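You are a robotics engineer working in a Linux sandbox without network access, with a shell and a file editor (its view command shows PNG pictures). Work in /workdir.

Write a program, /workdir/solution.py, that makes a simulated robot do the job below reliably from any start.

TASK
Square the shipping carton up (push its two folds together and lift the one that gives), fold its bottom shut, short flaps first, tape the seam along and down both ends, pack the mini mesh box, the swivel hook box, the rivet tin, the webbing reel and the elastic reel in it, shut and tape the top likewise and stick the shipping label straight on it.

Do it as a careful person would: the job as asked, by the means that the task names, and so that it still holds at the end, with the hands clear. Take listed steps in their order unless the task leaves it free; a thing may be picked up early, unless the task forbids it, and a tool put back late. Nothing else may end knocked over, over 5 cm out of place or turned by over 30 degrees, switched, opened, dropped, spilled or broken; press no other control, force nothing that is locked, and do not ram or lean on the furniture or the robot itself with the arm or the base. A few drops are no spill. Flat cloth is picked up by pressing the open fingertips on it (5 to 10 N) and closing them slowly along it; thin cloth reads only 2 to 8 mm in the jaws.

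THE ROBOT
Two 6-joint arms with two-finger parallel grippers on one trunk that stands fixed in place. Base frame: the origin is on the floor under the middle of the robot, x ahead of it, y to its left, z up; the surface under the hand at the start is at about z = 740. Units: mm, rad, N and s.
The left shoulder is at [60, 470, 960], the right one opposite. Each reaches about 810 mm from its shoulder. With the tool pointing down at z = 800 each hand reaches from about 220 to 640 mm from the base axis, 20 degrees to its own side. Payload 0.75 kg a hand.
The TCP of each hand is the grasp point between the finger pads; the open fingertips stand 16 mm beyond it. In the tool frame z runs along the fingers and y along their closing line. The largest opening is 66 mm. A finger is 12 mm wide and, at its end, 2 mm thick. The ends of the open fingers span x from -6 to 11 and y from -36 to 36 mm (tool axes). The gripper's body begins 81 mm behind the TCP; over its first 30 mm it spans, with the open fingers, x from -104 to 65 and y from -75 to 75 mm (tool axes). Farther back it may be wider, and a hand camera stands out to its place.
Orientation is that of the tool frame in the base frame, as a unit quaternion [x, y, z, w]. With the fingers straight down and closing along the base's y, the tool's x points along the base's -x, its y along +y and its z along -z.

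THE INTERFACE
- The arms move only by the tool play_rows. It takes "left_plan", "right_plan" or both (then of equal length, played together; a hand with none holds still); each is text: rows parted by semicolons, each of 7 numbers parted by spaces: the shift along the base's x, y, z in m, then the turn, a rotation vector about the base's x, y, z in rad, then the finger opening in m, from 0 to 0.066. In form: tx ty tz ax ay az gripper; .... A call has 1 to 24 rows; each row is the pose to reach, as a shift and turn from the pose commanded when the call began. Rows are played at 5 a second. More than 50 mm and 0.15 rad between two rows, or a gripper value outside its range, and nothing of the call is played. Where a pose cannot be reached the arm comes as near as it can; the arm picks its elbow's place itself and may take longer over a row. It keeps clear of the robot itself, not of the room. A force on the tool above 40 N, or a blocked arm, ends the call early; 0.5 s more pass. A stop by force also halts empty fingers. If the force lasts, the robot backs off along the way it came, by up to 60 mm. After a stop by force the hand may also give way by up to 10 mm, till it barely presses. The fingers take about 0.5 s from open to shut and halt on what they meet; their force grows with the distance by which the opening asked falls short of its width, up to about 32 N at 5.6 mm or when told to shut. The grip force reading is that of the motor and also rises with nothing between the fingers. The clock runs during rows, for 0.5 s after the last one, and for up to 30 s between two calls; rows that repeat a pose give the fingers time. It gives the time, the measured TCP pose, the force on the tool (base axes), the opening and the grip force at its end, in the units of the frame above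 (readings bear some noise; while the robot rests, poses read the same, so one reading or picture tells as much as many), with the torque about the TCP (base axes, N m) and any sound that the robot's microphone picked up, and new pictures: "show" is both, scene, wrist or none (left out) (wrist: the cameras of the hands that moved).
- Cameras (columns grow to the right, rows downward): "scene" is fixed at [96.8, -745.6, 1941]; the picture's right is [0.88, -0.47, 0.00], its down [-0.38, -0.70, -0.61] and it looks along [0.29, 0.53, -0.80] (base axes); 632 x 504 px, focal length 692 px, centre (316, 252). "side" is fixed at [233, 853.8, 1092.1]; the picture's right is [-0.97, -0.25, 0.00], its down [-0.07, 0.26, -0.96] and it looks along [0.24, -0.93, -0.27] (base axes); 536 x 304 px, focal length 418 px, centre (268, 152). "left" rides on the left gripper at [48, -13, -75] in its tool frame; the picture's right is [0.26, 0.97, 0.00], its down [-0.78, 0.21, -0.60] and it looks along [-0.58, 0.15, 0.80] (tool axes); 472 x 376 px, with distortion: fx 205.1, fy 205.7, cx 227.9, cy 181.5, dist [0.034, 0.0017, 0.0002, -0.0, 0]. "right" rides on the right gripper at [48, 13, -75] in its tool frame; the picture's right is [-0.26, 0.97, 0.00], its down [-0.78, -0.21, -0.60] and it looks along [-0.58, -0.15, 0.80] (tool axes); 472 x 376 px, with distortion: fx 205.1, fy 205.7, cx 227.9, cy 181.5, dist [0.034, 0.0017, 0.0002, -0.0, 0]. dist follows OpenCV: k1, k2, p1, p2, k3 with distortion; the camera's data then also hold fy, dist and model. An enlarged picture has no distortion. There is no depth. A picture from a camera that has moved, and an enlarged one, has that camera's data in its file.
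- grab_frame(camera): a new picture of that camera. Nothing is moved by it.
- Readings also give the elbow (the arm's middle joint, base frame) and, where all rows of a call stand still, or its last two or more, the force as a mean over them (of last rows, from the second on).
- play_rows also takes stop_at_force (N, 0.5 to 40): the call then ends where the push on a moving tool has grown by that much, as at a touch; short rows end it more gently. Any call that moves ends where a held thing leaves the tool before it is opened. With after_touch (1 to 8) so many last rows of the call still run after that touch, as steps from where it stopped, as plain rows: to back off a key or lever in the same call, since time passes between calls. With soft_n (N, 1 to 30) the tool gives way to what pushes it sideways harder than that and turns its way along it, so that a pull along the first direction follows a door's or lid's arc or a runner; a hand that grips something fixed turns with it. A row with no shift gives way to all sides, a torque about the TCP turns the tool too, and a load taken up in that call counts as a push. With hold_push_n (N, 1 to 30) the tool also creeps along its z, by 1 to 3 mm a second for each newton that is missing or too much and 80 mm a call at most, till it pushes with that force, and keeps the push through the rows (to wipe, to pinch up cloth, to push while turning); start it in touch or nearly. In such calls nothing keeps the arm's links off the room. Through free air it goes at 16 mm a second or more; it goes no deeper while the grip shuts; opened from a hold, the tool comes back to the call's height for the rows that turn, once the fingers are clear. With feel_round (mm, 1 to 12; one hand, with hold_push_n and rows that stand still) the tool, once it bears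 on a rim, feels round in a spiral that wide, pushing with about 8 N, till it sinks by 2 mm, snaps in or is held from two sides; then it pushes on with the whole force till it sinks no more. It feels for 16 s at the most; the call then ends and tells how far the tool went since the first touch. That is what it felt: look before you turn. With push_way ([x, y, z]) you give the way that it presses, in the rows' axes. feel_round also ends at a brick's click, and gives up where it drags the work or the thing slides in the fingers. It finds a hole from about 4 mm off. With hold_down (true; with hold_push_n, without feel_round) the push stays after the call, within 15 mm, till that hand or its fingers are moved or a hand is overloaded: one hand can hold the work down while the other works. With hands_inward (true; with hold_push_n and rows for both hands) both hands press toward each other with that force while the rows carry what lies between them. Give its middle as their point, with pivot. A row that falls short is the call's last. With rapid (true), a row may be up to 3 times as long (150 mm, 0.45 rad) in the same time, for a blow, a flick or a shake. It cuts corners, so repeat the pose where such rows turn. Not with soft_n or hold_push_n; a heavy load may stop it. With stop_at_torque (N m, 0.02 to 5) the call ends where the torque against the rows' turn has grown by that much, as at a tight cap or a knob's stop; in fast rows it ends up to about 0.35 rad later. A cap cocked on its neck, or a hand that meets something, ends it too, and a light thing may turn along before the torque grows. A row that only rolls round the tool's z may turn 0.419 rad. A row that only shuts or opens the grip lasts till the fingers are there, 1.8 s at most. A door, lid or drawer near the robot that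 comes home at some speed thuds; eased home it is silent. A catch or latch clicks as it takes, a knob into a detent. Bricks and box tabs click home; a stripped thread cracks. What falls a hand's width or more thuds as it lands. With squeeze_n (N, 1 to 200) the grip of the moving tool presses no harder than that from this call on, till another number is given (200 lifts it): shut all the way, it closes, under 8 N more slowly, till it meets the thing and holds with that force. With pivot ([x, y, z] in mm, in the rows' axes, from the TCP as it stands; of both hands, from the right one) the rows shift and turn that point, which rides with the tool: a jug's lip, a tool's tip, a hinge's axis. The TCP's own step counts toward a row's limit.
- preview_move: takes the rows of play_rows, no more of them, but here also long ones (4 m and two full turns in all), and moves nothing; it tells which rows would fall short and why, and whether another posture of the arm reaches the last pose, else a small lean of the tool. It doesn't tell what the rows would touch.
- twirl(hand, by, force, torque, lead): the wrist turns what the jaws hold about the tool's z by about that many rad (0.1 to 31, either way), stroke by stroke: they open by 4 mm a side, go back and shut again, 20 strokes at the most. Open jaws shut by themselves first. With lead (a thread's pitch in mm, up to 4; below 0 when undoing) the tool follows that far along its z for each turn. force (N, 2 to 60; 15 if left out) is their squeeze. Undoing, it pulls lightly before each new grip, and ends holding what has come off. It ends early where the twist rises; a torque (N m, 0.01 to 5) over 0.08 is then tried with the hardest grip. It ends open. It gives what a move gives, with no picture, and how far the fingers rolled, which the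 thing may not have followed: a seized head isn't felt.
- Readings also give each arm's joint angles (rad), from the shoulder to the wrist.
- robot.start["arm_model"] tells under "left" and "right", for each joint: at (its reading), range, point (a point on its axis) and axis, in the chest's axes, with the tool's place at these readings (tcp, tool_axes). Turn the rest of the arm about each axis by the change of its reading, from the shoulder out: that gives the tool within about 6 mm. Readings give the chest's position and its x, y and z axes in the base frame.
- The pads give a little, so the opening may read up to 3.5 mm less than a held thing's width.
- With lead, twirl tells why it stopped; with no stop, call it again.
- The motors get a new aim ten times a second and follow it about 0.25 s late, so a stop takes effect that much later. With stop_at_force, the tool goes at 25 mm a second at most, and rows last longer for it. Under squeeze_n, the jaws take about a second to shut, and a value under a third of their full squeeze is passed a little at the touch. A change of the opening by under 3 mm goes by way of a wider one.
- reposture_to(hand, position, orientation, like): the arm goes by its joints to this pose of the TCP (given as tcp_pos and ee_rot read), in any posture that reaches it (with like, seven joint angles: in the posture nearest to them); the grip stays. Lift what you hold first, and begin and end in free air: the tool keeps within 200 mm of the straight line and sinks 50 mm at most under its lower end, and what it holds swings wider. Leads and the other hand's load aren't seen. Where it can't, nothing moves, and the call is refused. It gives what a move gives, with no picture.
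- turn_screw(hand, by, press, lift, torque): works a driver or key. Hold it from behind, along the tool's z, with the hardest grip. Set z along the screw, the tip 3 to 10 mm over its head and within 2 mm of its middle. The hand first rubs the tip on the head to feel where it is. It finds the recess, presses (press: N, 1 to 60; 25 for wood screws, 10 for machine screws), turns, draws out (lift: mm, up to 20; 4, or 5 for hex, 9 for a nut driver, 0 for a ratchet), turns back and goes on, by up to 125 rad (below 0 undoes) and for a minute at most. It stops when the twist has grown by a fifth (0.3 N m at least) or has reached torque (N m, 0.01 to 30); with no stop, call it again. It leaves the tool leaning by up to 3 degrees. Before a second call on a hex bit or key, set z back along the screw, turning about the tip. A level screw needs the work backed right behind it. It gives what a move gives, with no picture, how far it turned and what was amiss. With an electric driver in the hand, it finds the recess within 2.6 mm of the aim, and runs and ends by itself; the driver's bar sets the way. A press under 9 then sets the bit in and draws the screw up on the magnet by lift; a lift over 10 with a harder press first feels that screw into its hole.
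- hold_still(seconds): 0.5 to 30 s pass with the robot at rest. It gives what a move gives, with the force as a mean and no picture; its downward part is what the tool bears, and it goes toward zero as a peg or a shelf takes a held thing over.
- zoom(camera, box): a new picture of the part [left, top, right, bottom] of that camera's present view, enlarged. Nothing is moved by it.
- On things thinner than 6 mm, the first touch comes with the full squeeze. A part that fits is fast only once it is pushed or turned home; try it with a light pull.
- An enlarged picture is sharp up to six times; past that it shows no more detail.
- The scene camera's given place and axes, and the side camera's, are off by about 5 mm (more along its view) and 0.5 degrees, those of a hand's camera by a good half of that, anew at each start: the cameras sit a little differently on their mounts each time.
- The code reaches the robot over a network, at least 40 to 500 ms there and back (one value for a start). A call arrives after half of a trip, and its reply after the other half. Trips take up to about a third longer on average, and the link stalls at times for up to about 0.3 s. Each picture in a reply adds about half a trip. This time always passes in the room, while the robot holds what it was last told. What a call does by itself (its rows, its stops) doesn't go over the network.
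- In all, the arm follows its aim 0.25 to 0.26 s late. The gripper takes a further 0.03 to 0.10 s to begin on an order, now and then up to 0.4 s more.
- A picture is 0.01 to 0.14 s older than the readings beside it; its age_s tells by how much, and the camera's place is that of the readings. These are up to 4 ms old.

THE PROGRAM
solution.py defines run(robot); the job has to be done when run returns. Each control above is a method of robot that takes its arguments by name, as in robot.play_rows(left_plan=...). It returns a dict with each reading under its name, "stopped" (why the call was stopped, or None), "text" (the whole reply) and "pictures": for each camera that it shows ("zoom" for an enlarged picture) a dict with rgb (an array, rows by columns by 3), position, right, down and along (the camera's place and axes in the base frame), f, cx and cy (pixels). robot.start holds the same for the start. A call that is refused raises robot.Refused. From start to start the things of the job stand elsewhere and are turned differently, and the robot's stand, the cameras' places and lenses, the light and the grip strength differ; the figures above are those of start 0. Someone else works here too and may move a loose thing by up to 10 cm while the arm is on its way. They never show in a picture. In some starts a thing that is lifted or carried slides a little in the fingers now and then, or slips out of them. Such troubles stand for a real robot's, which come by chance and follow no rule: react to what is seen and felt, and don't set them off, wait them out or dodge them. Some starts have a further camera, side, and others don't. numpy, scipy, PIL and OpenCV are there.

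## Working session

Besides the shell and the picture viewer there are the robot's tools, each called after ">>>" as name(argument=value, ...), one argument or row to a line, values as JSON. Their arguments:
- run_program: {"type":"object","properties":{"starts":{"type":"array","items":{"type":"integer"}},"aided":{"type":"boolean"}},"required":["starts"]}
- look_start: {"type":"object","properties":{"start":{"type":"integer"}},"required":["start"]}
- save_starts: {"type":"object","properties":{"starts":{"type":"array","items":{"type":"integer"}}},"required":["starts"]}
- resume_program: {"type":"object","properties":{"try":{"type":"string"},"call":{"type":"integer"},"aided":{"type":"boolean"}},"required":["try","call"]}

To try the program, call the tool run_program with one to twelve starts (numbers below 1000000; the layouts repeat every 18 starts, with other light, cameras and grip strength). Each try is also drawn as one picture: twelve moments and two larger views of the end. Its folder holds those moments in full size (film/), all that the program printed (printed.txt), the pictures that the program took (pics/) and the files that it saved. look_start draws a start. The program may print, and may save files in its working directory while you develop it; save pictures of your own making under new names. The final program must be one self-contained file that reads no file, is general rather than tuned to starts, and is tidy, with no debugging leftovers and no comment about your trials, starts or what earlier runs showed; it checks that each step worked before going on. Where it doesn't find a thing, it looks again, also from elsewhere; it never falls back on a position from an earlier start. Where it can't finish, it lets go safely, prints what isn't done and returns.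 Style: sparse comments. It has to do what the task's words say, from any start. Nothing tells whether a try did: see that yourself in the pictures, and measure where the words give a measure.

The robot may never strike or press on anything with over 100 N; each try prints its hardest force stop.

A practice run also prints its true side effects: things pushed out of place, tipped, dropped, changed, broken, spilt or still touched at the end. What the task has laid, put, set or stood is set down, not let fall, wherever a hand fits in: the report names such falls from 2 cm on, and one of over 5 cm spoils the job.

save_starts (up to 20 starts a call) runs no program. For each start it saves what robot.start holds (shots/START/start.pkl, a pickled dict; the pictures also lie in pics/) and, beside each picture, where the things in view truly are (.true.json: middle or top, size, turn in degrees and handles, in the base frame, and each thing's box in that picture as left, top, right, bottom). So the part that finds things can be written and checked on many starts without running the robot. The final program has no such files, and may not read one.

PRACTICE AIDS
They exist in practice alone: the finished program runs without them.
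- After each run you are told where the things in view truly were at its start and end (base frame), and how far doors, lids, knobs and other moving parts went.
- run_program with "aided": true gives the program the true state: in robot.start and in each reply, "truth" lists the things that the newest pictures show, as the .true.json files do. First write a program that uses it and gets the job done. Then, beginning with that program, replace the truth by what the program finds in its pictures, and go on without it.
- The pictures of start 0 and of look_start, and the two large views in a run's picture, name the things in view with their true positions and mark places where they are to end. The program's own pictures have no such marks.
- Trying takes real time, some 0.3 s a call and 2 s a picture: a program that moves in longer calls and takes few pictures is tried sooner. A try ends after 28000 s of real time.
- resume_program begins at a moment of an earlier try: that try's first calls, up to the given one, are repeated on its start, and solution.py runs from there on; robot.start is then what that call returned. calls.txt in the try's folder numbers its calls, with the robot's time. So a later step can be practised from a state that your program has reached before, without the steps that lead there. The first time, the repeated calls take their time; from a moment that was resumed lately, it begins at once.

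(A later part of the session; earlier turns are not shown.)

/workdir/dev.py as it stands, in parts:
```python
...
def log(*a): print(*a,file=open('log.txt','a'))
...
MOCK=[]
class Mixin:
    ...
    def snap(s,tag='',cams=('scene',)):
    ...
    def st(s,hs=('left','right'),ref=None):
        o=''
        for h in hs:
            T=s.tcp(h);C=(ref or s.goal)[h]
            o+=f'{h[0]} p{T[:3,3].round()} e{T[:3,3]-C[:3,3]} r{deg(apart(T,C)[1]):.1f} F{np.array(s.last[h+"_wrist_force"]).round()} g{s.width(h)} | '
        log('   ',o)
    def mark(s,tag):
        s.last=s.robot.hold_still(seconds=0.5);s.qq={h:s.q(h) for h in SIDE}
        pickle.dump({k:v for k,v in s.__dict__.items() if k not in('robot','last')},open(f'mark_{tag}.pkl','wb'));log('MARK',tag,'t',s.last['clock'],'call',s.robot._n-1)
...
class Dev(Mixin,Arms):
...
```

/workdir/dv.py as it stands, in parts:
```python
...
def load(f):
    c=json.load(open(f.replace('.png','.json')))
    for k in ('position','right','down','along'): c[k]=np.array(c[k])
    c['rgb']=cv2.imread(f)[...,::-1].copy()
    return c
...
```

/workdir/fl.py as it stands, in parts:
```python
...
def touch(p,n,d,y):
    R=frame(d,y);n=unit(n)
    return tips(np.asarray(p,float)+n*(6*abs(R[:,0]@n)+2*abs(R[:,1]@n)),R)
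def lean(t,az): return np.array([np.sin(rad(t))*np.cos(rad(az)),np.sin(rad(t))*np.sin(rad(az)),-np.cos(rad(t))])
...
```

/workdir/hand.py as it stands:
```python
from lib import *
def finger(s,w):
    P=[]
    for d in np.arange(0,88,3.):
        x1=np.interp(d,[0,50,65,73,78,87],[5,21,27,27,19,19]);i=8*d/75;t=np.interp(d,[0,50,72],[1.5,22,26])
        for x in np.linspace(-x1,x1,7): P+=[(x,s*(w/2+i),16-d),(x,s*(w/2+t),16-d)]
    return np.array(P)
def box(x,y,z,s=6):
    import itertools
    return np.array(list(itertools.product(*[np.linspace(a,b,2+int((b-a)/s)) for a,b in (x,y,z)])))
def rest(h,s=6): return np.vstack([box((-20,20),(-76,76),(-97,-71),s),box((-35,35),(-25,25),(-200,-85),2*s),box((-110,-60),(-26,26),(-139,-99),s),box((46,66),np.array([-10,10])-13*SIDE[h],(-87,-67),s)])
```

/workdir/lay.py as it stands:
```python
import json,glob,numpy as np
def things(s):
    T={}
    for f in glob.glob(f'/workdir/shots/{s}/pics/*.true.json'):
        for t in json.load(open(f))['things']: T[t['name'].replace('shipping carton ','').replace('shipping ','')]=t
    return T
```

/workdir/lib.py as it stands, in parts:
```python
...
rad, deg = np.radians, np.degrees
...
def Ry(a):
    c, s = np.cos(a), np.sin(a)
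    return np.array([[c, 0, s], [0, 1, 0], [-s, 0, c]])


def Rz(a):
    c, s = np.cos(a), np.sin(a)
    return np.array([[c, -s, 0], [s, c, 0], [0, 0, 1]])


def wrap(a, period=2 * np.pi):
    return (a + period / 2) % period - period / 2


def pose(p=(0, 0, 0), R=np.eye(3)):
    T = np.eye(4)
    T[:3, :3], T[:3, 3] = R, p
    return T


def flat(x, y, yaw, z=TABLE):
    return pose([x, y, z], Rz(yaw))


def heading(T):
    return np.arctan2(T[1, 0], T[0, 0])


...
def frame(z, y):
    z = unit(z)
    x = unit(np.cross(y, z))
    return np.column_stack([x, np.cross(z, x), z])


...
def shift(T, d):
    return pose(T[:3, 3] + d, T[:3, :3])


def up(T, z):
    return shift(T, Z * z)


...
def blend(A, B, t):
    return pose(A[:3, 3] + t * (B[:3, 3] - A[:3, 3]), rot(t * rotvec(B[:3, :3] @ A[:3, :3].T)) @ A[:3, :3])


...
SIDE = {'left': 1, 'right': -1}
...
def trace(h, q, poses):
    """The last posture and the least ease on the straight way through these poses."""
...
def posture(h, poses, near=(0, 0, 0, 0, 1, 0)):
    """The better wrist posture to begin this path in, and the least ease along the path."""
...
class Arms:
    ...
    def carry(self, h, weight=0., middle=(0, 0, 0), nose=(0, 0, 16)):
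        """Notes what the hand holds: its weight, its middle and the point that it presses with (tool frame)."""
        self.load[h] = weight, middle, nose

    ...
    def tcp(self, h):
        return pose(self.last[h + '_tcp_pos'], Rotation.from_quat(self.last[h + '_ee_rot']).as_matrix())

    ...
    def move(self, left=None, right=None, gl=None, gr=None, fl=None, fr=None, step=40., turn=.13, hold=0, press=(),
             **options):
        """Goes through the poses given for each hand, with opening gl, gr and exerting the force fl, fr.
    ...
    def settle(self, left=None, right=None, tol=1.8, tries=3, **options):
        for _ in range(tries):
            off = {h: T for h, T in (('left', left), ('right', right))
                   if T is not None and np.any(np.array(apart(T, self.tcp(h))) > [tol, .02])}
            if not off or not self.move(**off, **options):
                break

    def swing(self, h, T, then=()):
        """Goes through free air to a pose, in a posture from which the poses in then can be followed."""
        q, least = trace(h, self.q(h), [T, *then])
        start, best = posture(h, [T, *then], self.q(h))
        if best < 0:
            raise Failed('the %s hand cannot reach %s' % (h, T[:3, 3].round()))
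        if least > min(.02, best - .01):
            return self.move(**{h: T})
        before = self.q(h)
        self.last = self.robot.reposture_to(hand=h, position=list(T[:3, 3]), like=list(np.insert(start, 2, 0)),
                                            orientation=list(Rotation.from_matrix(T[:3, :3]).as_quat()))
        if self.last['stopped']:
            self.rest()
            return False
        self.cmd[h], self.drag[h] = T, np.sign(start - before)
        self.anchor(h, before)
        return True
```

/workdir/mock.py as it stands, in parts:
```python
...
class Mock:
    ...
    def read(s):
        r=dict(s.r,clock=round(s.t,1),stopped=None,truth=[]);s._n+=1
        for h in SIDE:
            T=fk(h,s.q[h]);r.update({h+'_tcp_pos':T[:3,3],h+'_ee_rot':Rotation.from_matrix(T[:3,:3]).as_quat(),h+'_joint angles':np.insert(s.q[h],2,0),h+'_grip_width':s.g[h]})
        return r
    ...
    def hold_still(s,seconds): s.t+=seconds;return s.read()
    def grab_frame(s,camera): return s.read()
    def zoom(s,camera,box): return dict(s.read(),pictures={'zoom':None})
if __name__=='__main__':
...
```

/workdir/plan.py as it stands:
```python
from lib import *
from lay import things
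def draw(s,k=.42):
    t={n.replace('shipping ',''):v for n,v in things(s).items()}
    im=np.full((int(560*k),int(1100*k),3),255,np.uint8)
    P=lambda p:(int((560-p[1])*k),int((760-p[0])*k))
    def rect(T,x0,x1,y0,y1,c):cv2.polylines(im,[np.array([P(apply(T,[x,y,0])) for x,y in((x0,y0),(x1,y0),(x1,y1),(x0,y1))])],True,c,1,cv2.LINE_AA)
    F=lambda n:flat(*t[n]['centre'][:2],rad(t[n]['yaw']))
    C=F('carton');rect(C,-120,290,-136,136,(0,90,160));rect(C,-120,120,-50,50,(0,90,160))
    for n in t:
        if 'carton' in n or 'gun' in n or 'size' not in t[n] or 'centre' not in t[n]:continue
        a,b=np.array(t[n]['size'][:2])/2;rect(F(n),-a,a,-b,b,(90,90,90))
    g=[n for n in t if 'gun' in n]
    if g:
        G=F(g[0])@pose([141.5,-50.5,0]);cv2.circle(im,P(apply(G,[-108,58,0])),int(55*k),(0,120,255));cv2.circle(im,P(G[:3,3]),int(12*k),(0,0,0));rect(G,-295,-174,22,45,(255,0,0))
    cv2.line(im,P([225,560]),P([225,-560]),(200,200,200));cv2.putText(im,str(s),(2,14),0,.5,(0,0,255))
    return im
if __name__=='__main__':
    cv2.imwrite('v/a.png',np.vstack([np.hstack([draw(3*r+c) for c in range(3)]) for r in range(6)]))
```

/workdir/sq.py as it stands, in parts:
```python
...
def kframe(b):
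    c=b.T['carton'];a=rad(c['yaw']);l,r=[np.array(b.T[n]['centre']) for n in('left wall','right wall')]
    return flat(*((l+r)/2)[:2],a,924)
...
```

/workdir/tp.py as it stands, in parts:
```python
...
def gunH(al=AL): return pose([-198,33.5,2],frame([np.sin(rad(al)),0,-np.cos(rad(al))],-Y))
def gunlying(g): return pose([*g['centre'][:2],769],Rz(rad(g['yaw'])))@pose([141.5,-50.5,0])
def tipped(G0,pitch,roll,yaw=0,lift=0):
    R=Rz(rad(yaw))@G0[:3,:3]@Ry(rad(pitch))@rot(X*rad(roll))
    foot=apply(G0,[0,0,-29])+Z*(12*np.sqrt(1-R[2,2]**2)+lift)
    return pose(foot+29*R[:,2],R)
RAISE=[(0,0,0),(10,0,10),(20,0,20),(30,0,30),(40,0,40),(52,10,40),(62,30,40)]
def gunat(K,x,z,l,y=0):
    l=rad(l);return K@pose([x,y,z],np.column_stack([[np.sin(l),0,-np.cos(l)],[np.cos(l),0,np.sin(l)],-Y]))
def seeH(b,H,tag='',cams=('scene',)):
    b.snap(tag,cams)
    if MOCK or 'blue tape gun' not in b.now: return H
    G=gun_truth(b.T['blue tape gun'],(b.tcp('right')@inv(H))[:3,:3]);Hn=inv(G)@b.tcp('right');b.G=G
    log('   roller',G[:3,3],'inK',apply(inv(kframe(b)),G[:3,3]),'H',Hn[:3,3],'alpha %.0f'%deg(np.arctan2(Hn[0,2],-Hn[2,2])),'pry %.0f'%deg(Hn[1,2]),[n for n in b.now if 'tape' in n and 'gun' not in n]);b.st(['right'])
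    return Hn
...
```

```bash
cd /workdir && python3 - <<'E'
from tp import *
d=pickle.load(open('runs/054_start13/mark_lo.pkl','rb'));print(d['T'].get('blue tape gun'))
d=pickle.load(open('resume.pkl','rb'));print({k:v for k,v in d['T'].items() if 'carton'==k or 'wall' in k or 'inside' in k})
print(d['qq'])
K=flat(390,-36,rad(-31),924)
def pair(K,a,lift,t,out=0,ta=0):
    M=K@pose([0,0,-70+lift])
    R=Ry(rad(a))@frame([0,-np.cos(rad(t)),np.sin(rad(t))],X)
    return M@touch([0,89+out,0],Y,R[:,2],R[:,1])
for sg in (1,-1):
  for mid in (-30,-15,0,15,30):
    for flip in (1,):
        P=[pair(K,sg*a,np.interp(a,[0,30,150,180],[0,70,70,-39]),np.interp(a,[0,90,180],[-30,mid,35])) for a in range(0,181,15)]
        q,e=posture('left',P);print(sg,mid,P[0][2,0].round(1),q,round(e,2),trace('left',q,P)[0] if q is not None else None)
E
```

```text
{'name': 'blue tape gun', 'centre': [433.0, -377.0, 769.0], 'size': [307.0, 125.0, 58.0], 'yaw': -5.0, 'tilt': 0, 'foot_top_z': [740.0, 798.0], 'handles': [[338.0, -386.0, 769.0]]}
{'carton': {'name': 'shipping carton', 'centre': [346.0, -110.0, 876.0], 'size': [240.0, 101.0, 4.0], 'yaw': -31.0, 'tilt': 90, 'foot_top_z': [826.0, 927.0]}, 'inside': {'name': 'shipping carton inside', 'top': [390.0, -35.0, 921.0], 'size': [228.0, 158.0], 'yaw': -31.0}, 'back wall': {'name': 'shipping carton back wall', 'centre': [439.0, 37.0, 876.0], 'moves': 'turns', 'axis': [0.0, 0.0, 1.0], 'pivot': [541.0, -26.0, 876.0], 'now': 91.6, 'shut_open': [90.0, 0.0]}, 'left wall': {'name': 'shipping carton left wall', 'centre': [288.0, 26.0, 876.0], 'moves': 'turns', 'axis': [0.0, 0.0, 1.0], 'pivot': [335.0, 97.0, 876.0], 'now': 88.4, 'shut_open': [90.0, 0.0]}, 'right wall': {'name': 'shipping carton right wall', 'centre': [497.0, -99.0, 876.0], 'moves': 'turns',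 'axis': [0.0, 0.0, 1.0], 'pivot': [450.0, -170.0, 876.0], 'now': 88.4, 'shut_open': [90.0, 0.0]}}
{'left': array([ 0.6,  0.7,  1.1,  0.8,  1.2, -1.6]), 'right': array([ 1.7,  0.4,  1.1, -1. ,  1.2,  0.4])}
1 -30 -0.9 [ 0.5  0.9  1.1  1.1  1.4 -2. ] -1.0 [ 0.5  1.1  0.5  1.1  1.8 -1.2]
1 -15 -0.9 [ 0.5  0.9  1.1  1.1  1.4 -2. ] -1.0 [ 0.5  1.2  0.4  1.3  1.9 -0.9]
1 0 -0.9 [ 0.5  0.9  1.1  1.1  1.4 -2. ] 0.12 [0.5 1.  1.1 1.  1.3 1.1]
1 15 -0.9 [ 0.5  0.9  1.1  1.1  1.4 -2. ] 0.18 [0.5 1.  1.1 1.  1.3 1.1]
1 30 -0.9 [ 0.5  0.9  1.1  1.1  1.4 -2. ] 0.21 [0.5 1.  1.1 1.  1.3 1.1]
-1 -30 -0.9 [ 0.5  0.9  1.1 -2.1 -1.4  1.2] 0.16 [ 0.5  1.   1.1 -2.1 -1.3 -2. ]
-1 -15 -0.9 [ 0.5  0.9  1.1 -2.1 -1.4  1.2] 0.12 [ 0.5  1.   1.1 -2.1 -1.3 -2. ]
-1 0 -0.9 [ 0.5  0.9  1.1 -2.1 -1.4  1.2] 0.04 [ 0.5  1.   1.1 -2.1 -1.3 -2. ]
-1 15 -0.9 [ 0.5  0.9  1.1  1.1  1.4 -2. ] -1.0 [ 0.5  1.   1.1  1.5  1.6 -3.1]
-1 30 -0.9 [ 0.5  0.9  1.1  1.1  1.4 -2. ] -1.0 [ 0.5  1.3  0.6  1.6  1.9 -3. ]
```

```bash
cd /workdir && cat > pk.py <<'E'
from tp import *
def laygun(b,K,G0,H):
    rows=[tipped(G0,p,r) for p,r,al in RAISE];al=deg(np.arctan2(H[0,2],-H[2,2]))
    at=lambda a:pose(H[:3,3],gunH(a)[:3,:3])
    b.move(right=[gunat(K,-150,60,25)@H,gunat(K,60,60,20)@H,gunat(K,230,40,15)@H,shift(tipped(G0,68,60,0,60),[-50,0,0])@H,tipped(G0,62,30,0,25)@H,tipped(G0,50,8,0,15)@H,tipped(G0,al,0,0,12)@H],step=30)
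    b.settle(right=tipped(G0,al,0,0,12)@H);seeH(b,H,'above')
    b.carry('right',2.5,(0,0,10));b.move(right=tipped(G0,al,0,0,-2)@H,step=6,press=both);seeH(b,H,'foot')
    b.move(gr=0,hold=3,squeeze_n=7,press=both)
    b.move(right=[tipped(G0,a,0)@at(a) for a in np.linspace(al,0,5)],step=12,turn=.08,press=both);seeH(b,H,'flat')
    b.carry('right');b.move(gr=60,hold=3,squeeze_n=200);b.move(right=up(b.goal['right'],90));b.watch.append('blue tape gun');b.snap('laid');b.watch.pop()
def flip(b,K,F=5):
    def at(a,z,out=0):
        M=K@pose([0,0,z-K[2,3]]);t=rad(np.interp(a,[0,90,180],[30,20,-35]))
        R=Ry(-rad(a))@frame([0,-np.cos(t),-np.sin(t)],-X)
        return dict(left=M@touch([0,89+out,0],Y,R[:,2],R[:,1]),right=M@touch([0,-89-out,0],-Y,lean(35,100),X))
    path=[at(a,np.interp(a,[0,30,150,180],[854,925,925,822])) for a in range(0,181,15)];path.insert(1,at(0,875));path.insert(-1,at(180,850))
    for h in both: b.swing(h,at(0,980,50)[h],[at(0,854,20)[h]]+[p[h] for p in path])
    b.move(**at(0,854,20),gl=66,gr=0);b.settle(**at(0,854,20));b.st()
    y=K[:3,1];k=dict(fl=-F*y,fr=F*y,hold_push_n=F,hands_inward=True)
    b.move(**at(0,854,3),step=10)
    b.move(**at(0,854,0),hold=6,**k);b.st(ref=at(0,854));b.snap('pinched')
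    for part in (path[1:4],path[4:9],path[9:]):
        b.move(**{h:[p[h] for p in part] for h in both},step=25,turn=.14,**k);b.st(ref=part[-1]);b.snap('turn',['scene','side'])
    b.move(**at(180,813),step=5,**k);b.st(ref=at(180,813));b.snap('down')
    b.move(**at(180,815,25),fl=0,fr=0,step=12);b.snap('rel')
    b.move(**at(180,990,50))
def ktop(b):
    c=b.T['inside'];a=rad(b.T['carton']['yaw']);a=wrap(a+rad(35),np.pi)-rad(35)
    return flat(*c['top'][:2],a,841)
def flarepose(K,h,a,r=70):
    s=SIDE[h];A=rad(a);n=np.array([0,-s*np.cos(A),np.sin(A)]);p=np.array([0,s*(87+r*np.sin(A)),4+r*np.cos(A)])+2*n
    return K@touch(p,n,lean(8,-90*s),X if s>0 else Y)
def flare(b,K,end=80):
    P=lambda *A:{h:[flarepose(K,h,a) for a in A] for h in both};inn=lambda z:{h:shift(flarepose(K,h,0),-SIDE[h]*12*K[:3,1]+z*Z) for h in both}
    for h in both: b.swing(h,shift(inn(70)[h],SIDE[h]*30*K[:3,1]),P(0,end)[h])
    b.move(**inn(35),gl=0,gr=0);b.settle(**inn(35));b.move(**inn(0),step=12);b.snap('in')
    y=K[:3,1]
    b.move(**P(0),step=6,press=both);b.move(**P(10,20),fl=6*y,fr=-6*y,step=6,press=both);b.st();b.snap('20')
    b.move(**P(40,60),fl=2*y-2*Z,fr=-2*y-2*Z,step=8,press=both);b.st();b.snap('60')
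    b.move(**P(end),fl=-3*Z,fr=-3*Z,step=8,press=both);b.st();b.snap('end');b.robot.hold_still(seconds=5)
    b.move(**P(60,45),fl=0,fr=0,step=8,press=both);b.move(**{h:up(b.goal[h],90) for h in both});b.snap('flared')
E
cat > solution.py <<'E'
import sys
sys.path.insert(0,'/workdir')
from pk import *
@guard
def run(robot):
    b=Dev(robot);b.snap()
    K=kframe(b);H=pose([-202,33,4],gunH(36)[:3,:3]);G0=gunlying(dict(centre=[433,-377],yaw=-5))
    b.move(left=[up(b.tcp('left'),20),shift(up(b.tcp('left'),70),70*K[:3,1])],fl=0)
    laygun(b,K,G0,H);b.mark('laid')
    flip(b,K);b.mark('flip')
    K=up(K,-83) if MOCK else ktop(b);log(K[:3,3],deg(heading(K)))
    flare(b,K);b.mark('flare')
E
python3 mock.py
```

```text
  reposture right [ 0.5 -0.3 -0.1  0.4 -0.2  5.4]
  ! pk.py 24 {'rease': 22}
  ! pk.py 25 {'llow': 22, 'rease': 22}
Traceback (most recent call last):
  File "/workdir/dev.py", line 49, in run
    try: f(robot)
         ~^^^^^^^
  File "/workdir/solution.py", line 12, in run
    flare(b,K);b.mark('flare')
    ~~~~~^^^^^
  File "/workdir/pk.py", line 35, in flare
    for h in both: b.swing(h,shift(inn(70)[h],SIDE[h]*30*K[:3,1]),P(0,end)[h])
                   ~~~~~~~^^^^^^^^^^^^^^^^^^^^^^^^^^^^^^^^^^^^^^^^^^^^^^^^^^^^
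  File "/workdir/lib.py", line 304, in swing
    raise Failed('the %s hand cannot reach %s' % (h, T[:3, 3].round()))
lib.Failed: the left hand cannot reach [ 444.   49. 1001.]

t 105 calls 39
```

```bash
cd /workdir && python3 plan.py && python3 - <<'E'
from lay import things
for s in range(18):
    t=things(s);f=lambda n:(t[n]['centre'][:2],t[n]['yaw']) if n in t else None
    print(s,f('carton'),f('picking tray'),t['picking tray']['size'][:2] if 'picking tray' in t else '',f('label'),[f(n)[0] if n in t else None for n in('mini mesh box','swivel hook box','rivet tin','webbing reel','elastic reel')])
E
```

```text
0 ([445.0, -60.0], -84.0) ([512.0, 266.0], -106.0) [220.0, 270.0] ([636.0, -415.0], -95.0) [[599.0, 242.0], [529.0, 308.0], [502.0, 210.0], [447.0, 337.0], [420.0, 240.0]]
1 ([426.0, 79.0], -89.0) ([654.0, 347.0], -78.0) [220.0, 270.0] ([690.0, -325.0], -92.0) [[742.0, 366.0], [650.0, 392.0], [671.0, 293.0], [564.0, 378.0], [585.0, 281.0]]
2 ([436.0, 31.0], -89.0) None  ([646.0, -401.0], -83.0) [[652.0, 328.0], [567.0, 372.0], [567.0, 270.0], [480.0, 377.0], [480.0, 277.0]]
3 ([484.0, -4.0], -120.0) None  ([697.0, -387.0], -78.0) [[550.0, 313.0], [639.0, 277.0], [629.0, 379.0], [726.0, 281.0], [716.0, 381.0]]
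4 ([401.0, -1.0], -95.0) None  ([657.0, -380.0], -90.0) [[512.0, 334.0], [582.0, 267.0], [609.0, 365.0], [664.0, 239.0], [691.0, 335.0]]
5 ([315.0, -4.0], -85.0) ([558.0, 245.0], -86.0) [220.0, 270.0] ([706.0, -410.0], -89.0) [[648.0, 251.0], [560.0, 290.0], [567.0, 188.0], [473.0, 289.0], [479.0, 189.0]]
6 ([405.0, 79.0], -94.0) ([561.0, 344.0], -87.0) [220.0, 270.0] ([689.0, -343.0], -91.0) [[651.0, 349.0], [563.0, 389.0], [569.0, 287.0], [476.0, 389.0], [482.0, 289.0]]
7 ([479.0, 42.0], -102.0) ([464.0, 367.0], 80.0) [220.0, 270.0] ([716.0, -348.0], -89.0) [[376.0, 383.0], [451.0, 324.0], [469.0, 424.0], [536.0, 304.0], [554.0, 402.0]]
8 ([452.0, 128.0], -118.0) None  ([644.0, -300.0], -93.0) [[483.0, 398.0], [570.0, 357.0], [565.0, 459.0], [658.0, 357.0], [653.0, 457.0]]
9 ([473.0, 58.0], -86.0) ([433.0, 323.0], -92.0) [220.0, 270.0] ([671.0, -377.0], -62.0) [[523.0, 319.0], [440.0, 368.0], [436.0, 266.0], [354.0, 376.0], [349.0, 276.0]]
10 ([385.0, 102.0], -102.0) None  ([607.0, -333.0], -76.0) [[605.0, 254.0], [650.0, 339.0], [548.0, 339.0], [655.0, 426.0], [555.0, 426.0]]
11 ([464.0, 30.0], -93.0) None  ([672.0, -344.0], -126.0) [[734.0, 326.0], [669.0, 398.0], [634.0, 302.0], [589.0, 432.0], [555.0, 338.0]]
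12 ([395.0, 143.0], -76.0) None  ([640.0, -303.0], -93.0) [[673.0, 500.0], [637.0, 411.0], [739.0, 421.0], [641.0, 324.0], [740.0, 334.0]]
13 ([465.0, 38.0], -100.0) ([496.0, 354.0], 97.0) [220.0, 270.0] ([672.0, -316.0], -122.0) [[406.0, 343.0], [496.0, 309.0], [484.0, 410.0], [583.0, 314.0], [571.0, 413.0]]
14 ([484.0, 63.0], -95.0) ([592.0, 347.0], -102.0) [220.0, 270.0] ([672.0, -373.0], -72.0) [[679.0, 328.0], [606.0, 390.0], [584.0, 290.0], [522.0, 414.0], [501.0, 316.0]]
15 ([453.0, 130.0], -98.0) None  ([696.0, -312.0], -97.0) [[563.0, 517.0], [518.0, 432.0], [620.0, 432.0], [513.0, 345.0], [613.0, 345.0]]
16 ([477.0, -42.0], -83.0) ([521.0, 240.0], -2.0) [220.0, 270.0] ([709.0, -440.0], -115.0) [[524.0, 330.0], [476.0, 246.0], [578.0, 243.0], [468.0, 160.0], [568.0, 156.0]]
17 ([396.0, 5.0], -87.0) ([361.0, 310.0], 13.0) [220.0, 270.0] ([649.0, -408.0], -82.0) [[341.0, 398.0], [316.0, 305.0], [415.0, 328.0], [331.0, 219.0], [428.0, 241.0]]
```

View /workdir/v/a.png

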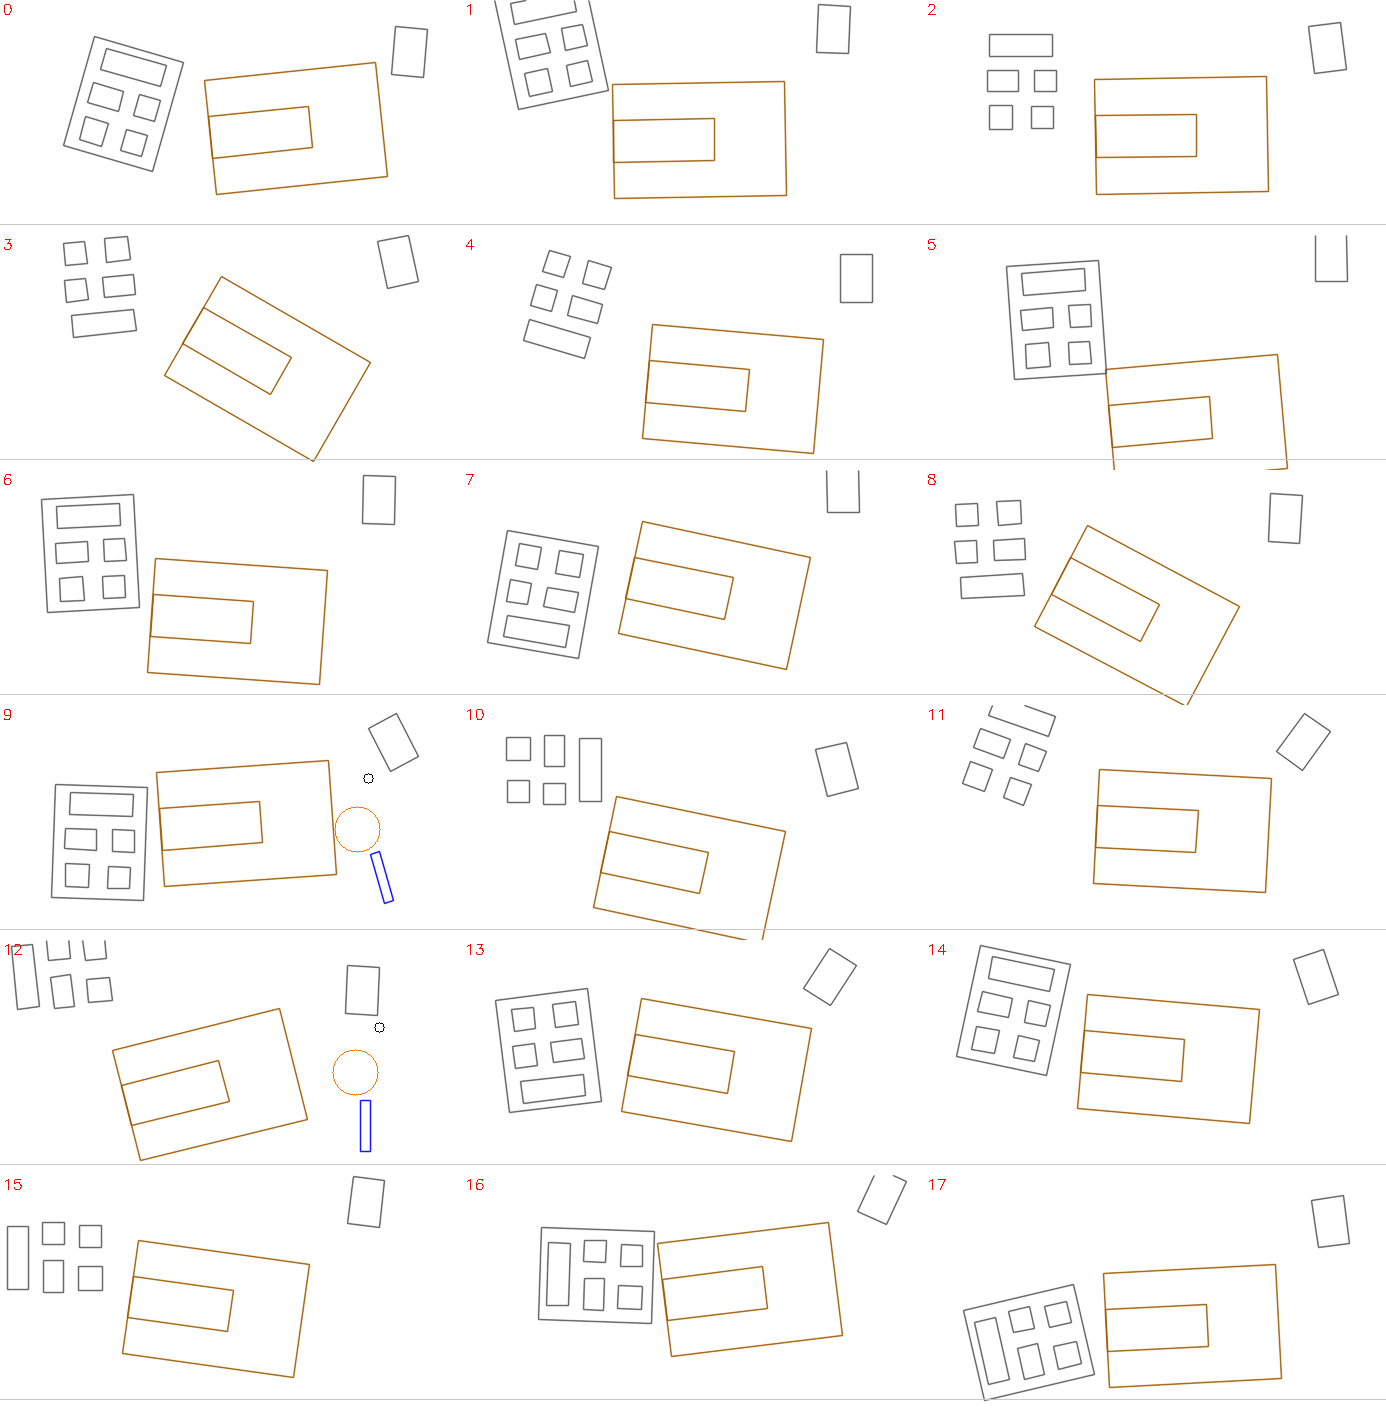

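```bash
cd /workdir && cat dv.py && python3 - <<'E'
from lib import *
import pickle
ims=[]
for s in range(18):
    st=pickle.load(open(f'shots/{s}/start.pkl','rb'));c=st['pictures']['scene']
    k=.36;xs=np.arange(950,100,-1/k);ys=np.arange(900,-750,-1/k)
    P=np.stack([*np.meshgrid(xs,ys,indexing='ij'),np.full((len(xs),len(ys)),750.)],-1)-c['position']
    z=P@c['along'];u=c['cx']+c['f']*(P@c['right'])/z;v=c['cy']+c['f']*(P@c['down'])/z
    im=cv2.remap(c['rgb'][...,::-1].copy(),u.astype('f'),v.astype('f'),cv2.INTER_LINEAR)
    for y in range(-600,900,200): cv2.line(im,(int((900-y)*k),0),(int((900-y)*k),8),(0,255,255));cv2.putText(im,str(y),(int((900-y)*k)-10,18),0,.3,(0,255,255))
    for x in range(200,950,200): cv2.putText(im,str(x),(0,int((950-x)*k)+3),0,.3,(0,255,255))
    cv2.putText(im,str(s),(30,40),0,.6,(0,0,255),2);ims.append(im)
cv2.imwrite('v/a.png',np.vstack([np.hstack(ims[3*r:3*r+3]) for r in range(6)]))
E
```

```text
import json,cv2,numpy as np,glob,pickle
def load(f):
    c=json.load(open(f.replace('.png','.json')))
    for k in ('position','right','down','along'): c[k]=np.array(c[k])
    c['rgb']=cv2.imread(f)[...,::-1].copy()
    return c
def proj(c,P):
    d=np.asarray(P,float)-c['position'];z=d@c['along'];x=d@c['right']/z;y=d@c['down']/z
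    if c.get('dist') is not None:
        k=c['dist'];r=x*x+y*y;s=1+k[0]*r+k[1]*r*r
        x,y=x*s+2*k[2]*x*y+k[3]*(r+2*x*x),y*s+k[2]*(r+2*y*y)+2*k[3]*x*y
    return np.stack([c['cx']+c['f']*x,c['cy']+c.get('fy',c['f'])*y],-1)
def ortho(c,x0,x1,y0,y1,z,s=1.,grid=50):
    X,Y=np.meshgrid(np.arange(x0,x1,1/s),np.arange(y1,y0,-1/s))
    uv=proj(c,np.stack([X,Y,X*0+z],-1)).astype(np.float32)
    im=cv2.remap(c['rgb'][...,::-1],uv[...,0]-.5,uv[...,1]-.5,cv2.INTER_CUBIC).copy()
    if grid:
        for x in range(int(np.ceil(x0/grid))*grid,int(x1),grid):
            u=int((x-x0)*s);cv2.line(im,(u,0),(u,9999),(0,200,0),1);cv2.putText(im,str(x),(u+2,12),0,.4,(0,255,255))
        for y in range(int(np.ceil(y0/grid))*grid,int(y1),grid):
            v=int((y1-y)*s);cv2.line(im,(0,v),(9999,v),(0,200,0),1);cv2.putText(im,str(y),(2,v-2),0,.4,(0,255,255))
    return im
```

View /workdir/v/a.png

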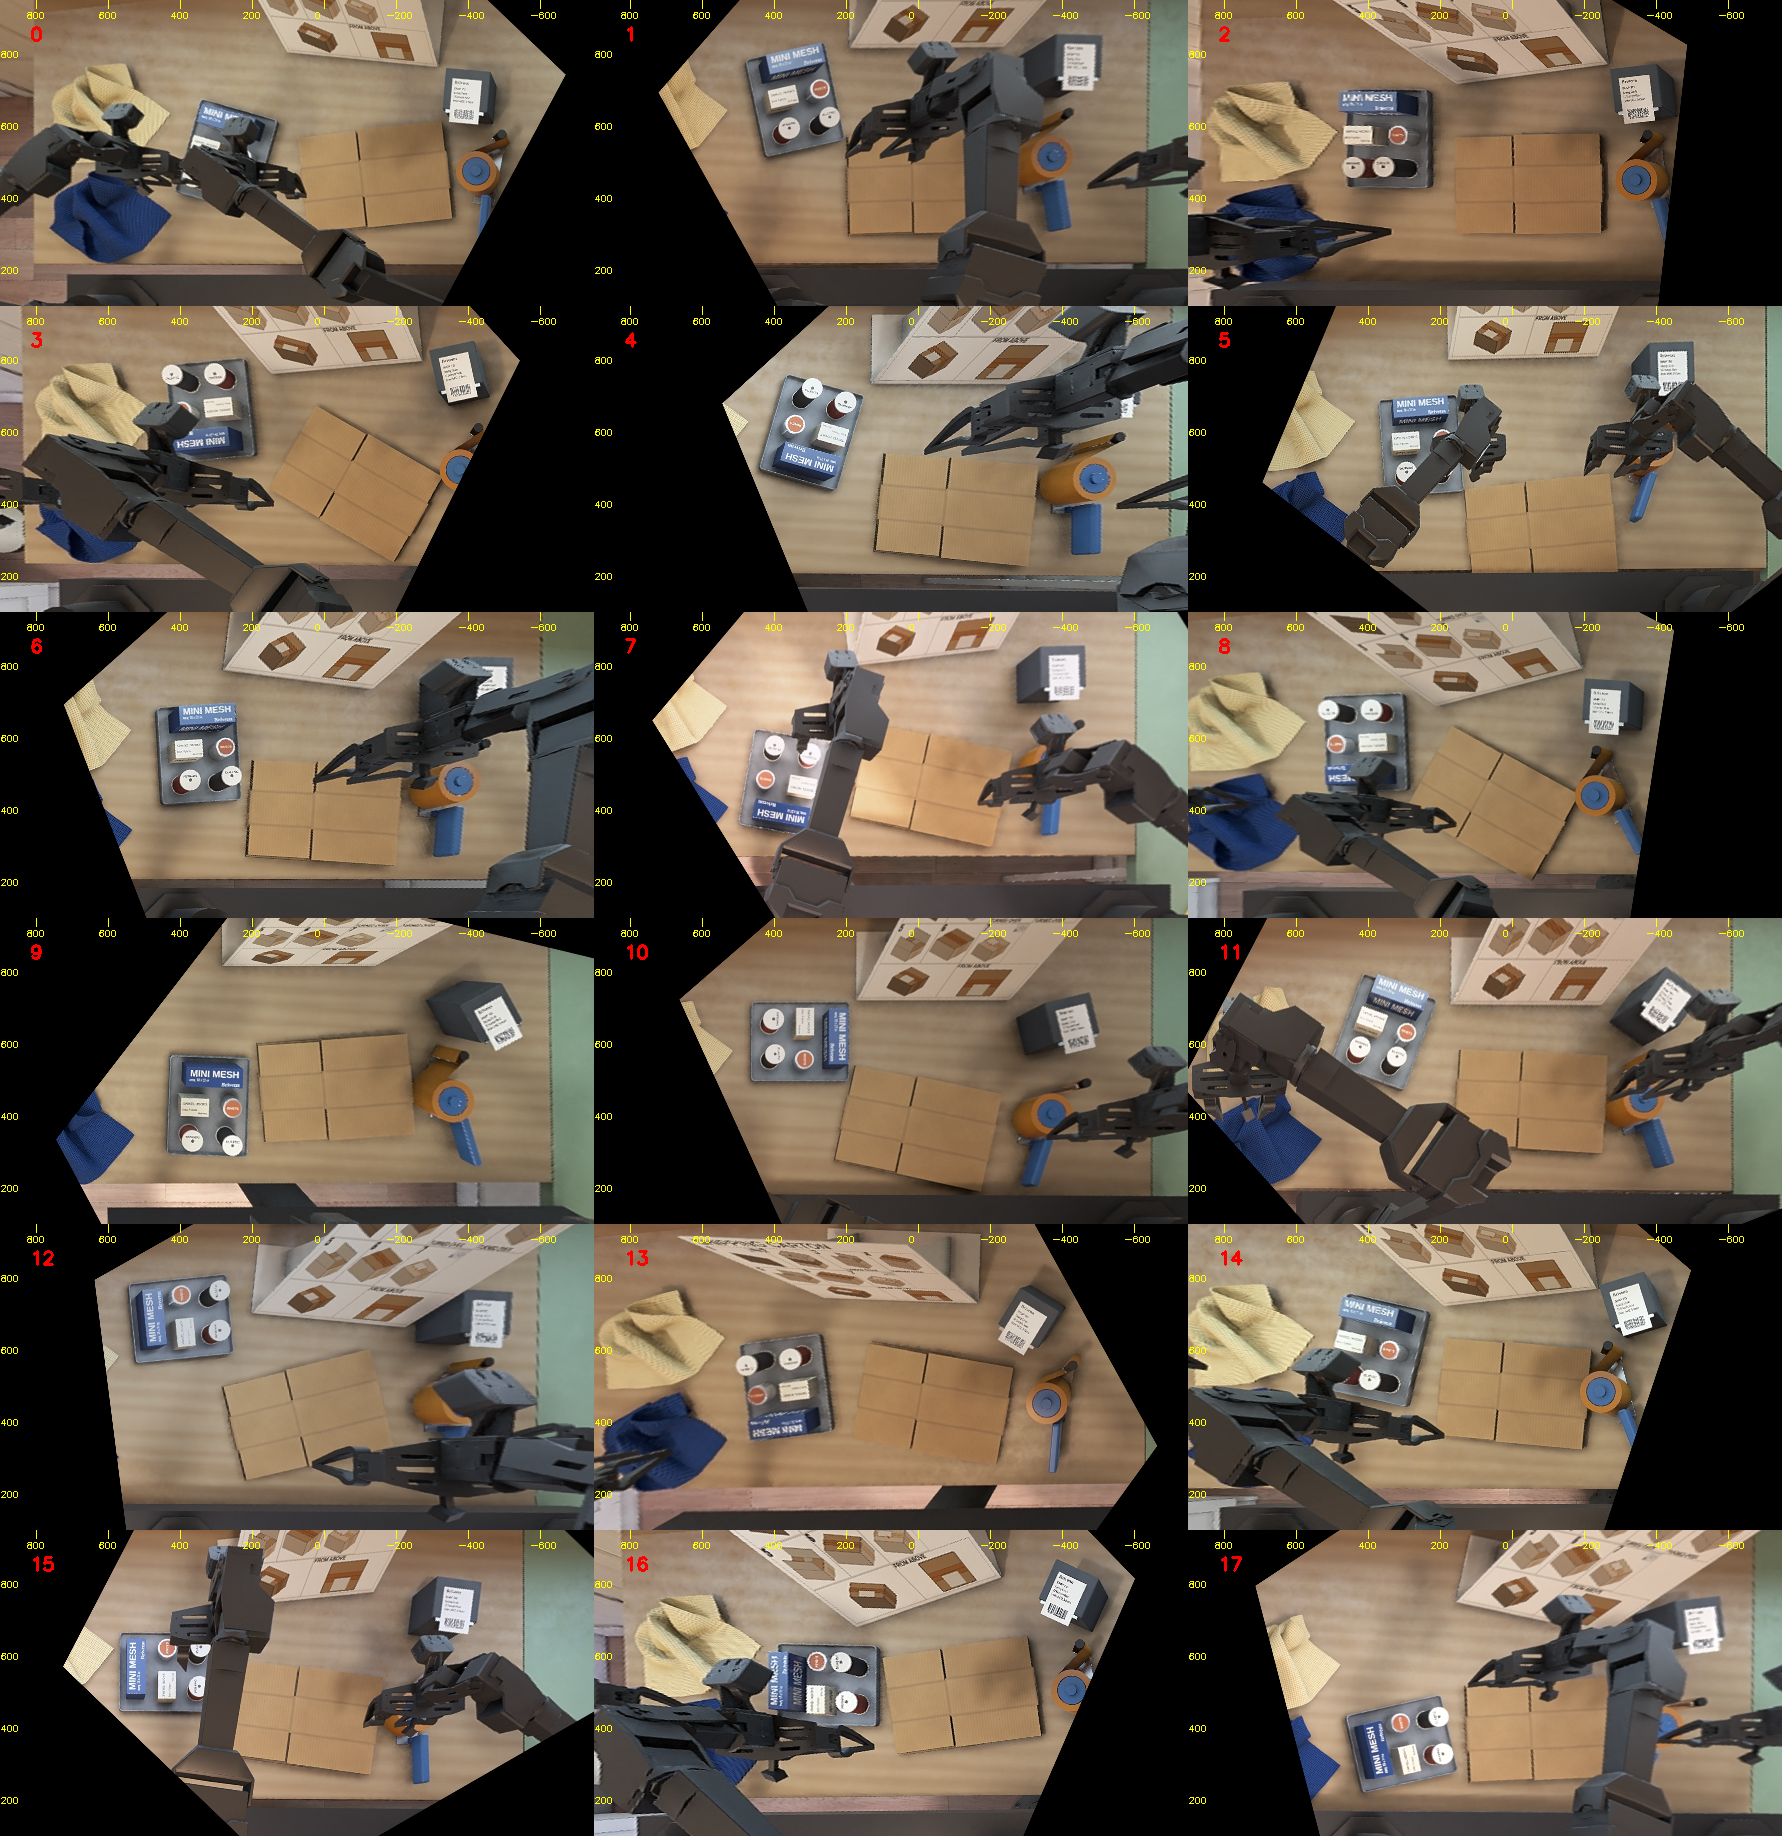

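>>> save_starts(
  starts=[18,31,34,49],
)

```text
shots/18: start.pkl, pics/000_scene.true.json, pics/000_right.true.json, pics/000_left.true.json, pics/000_side.true.json
shots/31: start.pkl, pics/000_scene.true.json, pics/000_right.true.json, pics/000_left.true.json, pics/000_side.true.json
shots/34: start.pkl, pics/000_scene.true.json, pics/000_right.true.json, pics/000_left.true.json, pics/000_side.true.json
shots/49: start.pkl, pics/000_scene.true.json, pics/000_right.true.json, pics/000_left.true.json, pics/000_side.true.json
```

```bash
cd /workdir && python3 - <<'E'
from lay import things
for s in (0,18,13,31,49,16,34):
    t=things(s);f=lambda n:(t[n]['centre'],t[n]['yaw']) if n in t else None
    print(s,f('carton'),f('picking tray'),f('label'),f('blue tape gun'),[f(n)[0][:2] if n in t else None for n in('mini mesh box','swivel hook box','rivet tin','webbing reel','elastic reel')])
import pickle
for s in (13,31,49):
    st=pickle.load(open(f'shots/{s}/start.pkl','rb'));print(st['pictures']['scene']['position'],st['left_tcp_pos'],st['right_tcp_pos'],st['chest position'])
E
```

```text
0 ([445.0, -60.0, 742.0], -84.0) ([512.0, 266.0, 746.0], -106.0) ([636.0, -415.0, 815.0], -95.0) None [[599.0, 242.0], [529.0, 308.0], [502.0, 210.0], [447.0, 337.0], [420.0, 240.0]]
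18 ([445.0, -60.0, 742.0], -84.0) None ([636.0, -415.0, 815.0], -95.0) None [[599.0, 242.0], [529.0, 308.0], [502.0, 210.0], [447.0, 337.0], [420.0, 240.0]]
13 ([465.0, 38.0, 742.0], -100.0) ([496.0, 354.0, 746.0], 97.0) ([672.0, -316.0, 815.0], -122.0) None [[406.0, 343.0], [496.0, 309.0], [484.0, 410.0], [583.0, 314.0], [571.0, 413.0]]
31 ([465.0, 38.0, 742.0], -100.0) None ([672.0, -316.0, 815.0], -122.0) None [[406.0, 343.0], [496.0, 309.0], [484.0, 410.0], [583.0, 314.0], [571.0, 413.0]]
49 ([465.0, 38.0, 742.0], -100.0) ([496.0, 354.0, 746.0], 97.0) ([672.0, -316.0, 815.0], -122.0) None [[406.0, 343.0], [496.0, 309.0], [484.0, 410.0], [583.0, 314.0], [571.0, 413.0]]
16 ([477.0, -42.0, 742.0], -83.0) ([521.0, 240.0, 746.0], -2.0) ([709.0, -440.0, 815.0], -115.0) None [[524.0, 330.0], [476.0, 246.0], [578.0, 243.0], [468.0, 160.0], [568.0, 156.0]]
34 ([477.0, -42.0, 742.0], -83.0) ([521.0, 240.0, 746.0], -2.0) ([709.0, -440.0, 815.0], -115.0) None [[524.0, 330.0], [476.0, 247.0], [578.0, 243.0], [468.0, 160.0], [568.0, 157.0]]
[ 856.1 -582.3 1538.9] [471.4, 362.5, 979.3] [284.4, -48.0, 1067.1] [-0.2, 0.0, 960.1]
[ 124.6  522.7 1681.9] [363.2, 326.4, 1039.3] [350.8, -26.2, 953.2] [0.0, 0.0, 960.1]
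[ 195.  -669.9 1527.6] [442.0, 341.0, 1036.7] [283.6, -54.8, 1061.1] [0.0, -0.2, 960.0]
```

```bash
cd /workdir
python3 - <<'E'
s=open('/workdir/pk.py').read()
a=s.index('def flip');
s=s[:a]+'''N=flat(370,0,rad(-35),924)
def flip(b,K,K1=N,F=5):
    def at(a,z,out=0):
        M=blend(K,K1,a/180)@pose([0,0,z-K[2,3]]);t=rad(np.interp(a,[0,90,180],[30,20,-35]))
        R=Ry(-rad(a))@frame([0,-np.cos(t),-np.sin(t)],-X)
        return dict(left=M@touch([0,89+out,0],Y,R[:,2],R[:,1]),right=M@touch([0,-89-out,0],-Y,lean(55,125),Rz(rad(125))@-Y))
    path=[at(a,np.interp(a,[0,30,150,180],[854,925,925,822])) for a in range(0,181,15)];path.insert(1,at(0,875));path.insert(-1,at(180,850))
    for h in both: b.swing(h,at(0,960,50)[h],[at(0,854,20)[h]]+[p[h] for p in path])
    b.move(**at(0,854,20),gl=66,gr=0);b.settle(**at(0,854,20));b.st()
    y=K[:3,1];k=dict(fl=-F*y,fr=F*y,hold_push_n=F,hands_inward=True)
    b.move(**at(0,854,3),step=10)
    b.move(**at(0,854,0),hold=6,**k);b.st(ref=at(0,854));b.snap('pinched')
    for part in (path[1:4],path[4:9],path[9:]):
        b.move(**{h:[p[h] for p in part] for h in both},step=25,turn=.14,**k);b.st(ref=part[-1]);b.snap('turn',['scene','side'])
    b.move(**at(180,813),step=5,**k);b.st(ref=at(180,813));b.snap('down')
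    b.move(**at(180,815,25),fl=0,fr=0,step=12);b.snap('rel')
    b.move(**at(180,970,50))
def ktop(b):
    if MOCK: return up(N,-83)
    c=b.T['inside'];a=rad(b.T['carton']['yaw']);a=wrap(a+rad(35),np.pi)-rad(35)
    return flat(*c['top'][:2],a,841)
def flare(b,K,end=80):
    def at(h,a,r=70,o=0):
        s=SIDE[h];A=rad(a);n=np.array([0,-s*np.cos(A),np.sin(A)]);p=np.array([0,s*(87+r*np.sin(A)),4+r*np.cos(A)])+(2+o)*n
        return K@touch(p,n,lean(20*(s>0),0),s*Y)
    y=K[:3,1];L=lambda *A:[at('left',a) for a in A];R=lambda *A:[at('right',a) for a in A]
    hold=lambda r:at('right',0,r,-4)
    b.swing('left',at('left',0,125,10),L(0,end));b.swing('right',hold(125),R(0,end))
    b.move(left=at('left',0,100,16),right=hold(100),gl=0,gr=60);b.settle(left=at('left',0,100,16),right=hold(100))
    b.move(left=at('left',0,70,16),right=hold(15),step=15);b.move(gr=0,hold=4,press=both);b.st();b.snap('in')
    b.move(left=L(0),step=6,fr=-4*Z,press=both);b.move(left=L(10,20),fl=6*y,fr=-5*y-4*Z,step=6,press=both);b.st();b.snap('20')
    b.move(left=L(40,60,end),fl=[2*y-2*Z,-2*Z+y,-2*Z],fr=-2*y-4*Z,step=8,press=both);b.st();b.snap('end');b.robot.hold_still(seconds=5)
    b.move(left=L(60,45)+[at('left',45,70,15),at('left',0,20,16),at('left',0,-12,12)],fl=0,fr=0,step=10,press=both);b.snap('far')
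    b.move(left=at('left',0,-12,4),gr=60,hold=3,press=both);b.move(right=hold(105));b.move(right=at('right',0,105,16),gr=0,hold=2);b.move(right=at('right',0,70,16),step=15);b.snap('in')
    b.move(right=R(0),fl=-2*Z,step=6,press=both);b.move(right=R(10,20),fr=-6*y,fl=5*y-4*Z,step=6,press=both);b.st();b.snap('20')
    b.move(right=R(40,60,end),fr=[-2*y-2*Z,-2*Z-y,-2*Z],fl=2*y-4*Z,step=8,press=both);b.st();b.snap('end');b.robot.hold_still(seconds=5)
    b.move(right=R(60,45)+[at('right',45,70,15)],fr=0,fl=0,step=10,press=both)
    b.move(left=[at('left',0,0,12),at('left',0,120,0)],right=up(b.goal['right'],70));b.snap('flared')
'''
open('/workdir/pk.py','w').write(s)
E
sed -i 's/K=up(K,-83) if MOCK else ktop(b)/K=ktop(b)/' solution.py; python3 mock.py
```

```text
  reposture right [ 0.2 -0.1  0.   1.2  0.1  4. ]
  ! pk.py 24 {'rlow': 12}
  ! pk.py 25 {'llow': 22, 'rlow': 3}
  ! pk.py 26 {'llow': 22, 'rlow': 3}
  reposture right [ 0.3  0.5 -1.  -1.3  0.8 -2.8]
  ! pk.py 38 {'hands': 8}
  ! pk.py 39 {'hands': 5}
  ! pk.py 39 {'hands': 4}
  ! pk.py 39 {'hands': 2}
  ! pk.py 40 {'hands': 4}
  ! pk.py 43 {'hands': 6}
  ! pk.py 44 {'hands': 18}
  ! pk.py 44 {'hands': 17}
t 157 calls 70
```

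```bash
cd /workdir && python3 - <<'E'
s=open('/workdir/pk.py').read()
s=s.replace("Rz(rad(125))@-Y","Rz(rad(125))@Y")
a=s.index("    b.swing('left',at('left',0,125")
s=s[:a]+'''    b.swing('right',hold(120),R(0,end));b.move(right=hold(100),gr=60);b.settle(right=hold(100));b.move(right=hold(15),step=15);b.move(gr=0,hold=4,press=both)
    b.swing('left',at('left',0,110,0),L(0,end));b.move(left=at('left',0,100,14),gl=0);b.settle(left=at('left',0,100,14))
    b.move(left=at('left',0,70,14),step=15);b.st();b.snap('in')
    b.move(left=L(0),step=6,fr=-4*Z,press=both);b.move(left=L(10,20),fl=6*y,fr=-5*y-4*Z,step=6,press=both);b.st();b.snap('20')
    b.move(left=L(40,60,end),fl=[2*y-2*Z,-2*Z+y,-2*Z],fr=-2*y-4*Z,step=8,press=both);b.st();b.snap('end');b.robot.hold_still(seconds=5)
    b.move(left=L(60,45),fl=0,fr=0,step=10,press=both);b.move(gr=60,hold=3);b.move(right=hold(105));b.snap('far')
    b.move(left=[at('left',45,70,12),at('left',0,10,12),at('left',0,-12,12),at('left',0,-12,2)],step=12,press=both)
    b.move(right=at('right',0,105,14),gr=0,hold=2);b.move(right=at('right',0,70,14),step=15);b.snap('in')
    b.move(right=R(0),fl=-2*Z,step=6,press=both);b.move(right=R(10,20),fr=-6*y,fl=5*y-4*Z,step=6,press=both);b.st();b.snap('20')
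    b.move(right=R(40,60,end),fr=[-2*y-2*Z,-2*Z-y,-2*Z],fl=2*y-4*Z,step=8,press=both);b.st();b.snap('end');b.robot.hold_still(seconds=5)
    b.move(right=R(60,45),fr=0,fl=0,step=10,press=both)
    b.move(left=[at('left',0,0,8),at('left',0,120,-20)],right=up(b.goal['right'],70));b.snap('flared')
'''
open('/workdir/pk.py','w').write(s)
E
python3 mock.py
```

```text
  ! pk.py 25 {'llow': 22, 'rlow': 21}
  ! pk.py 26 {'llow': 22, 'rlow': 20}
t 154 calls 70
```

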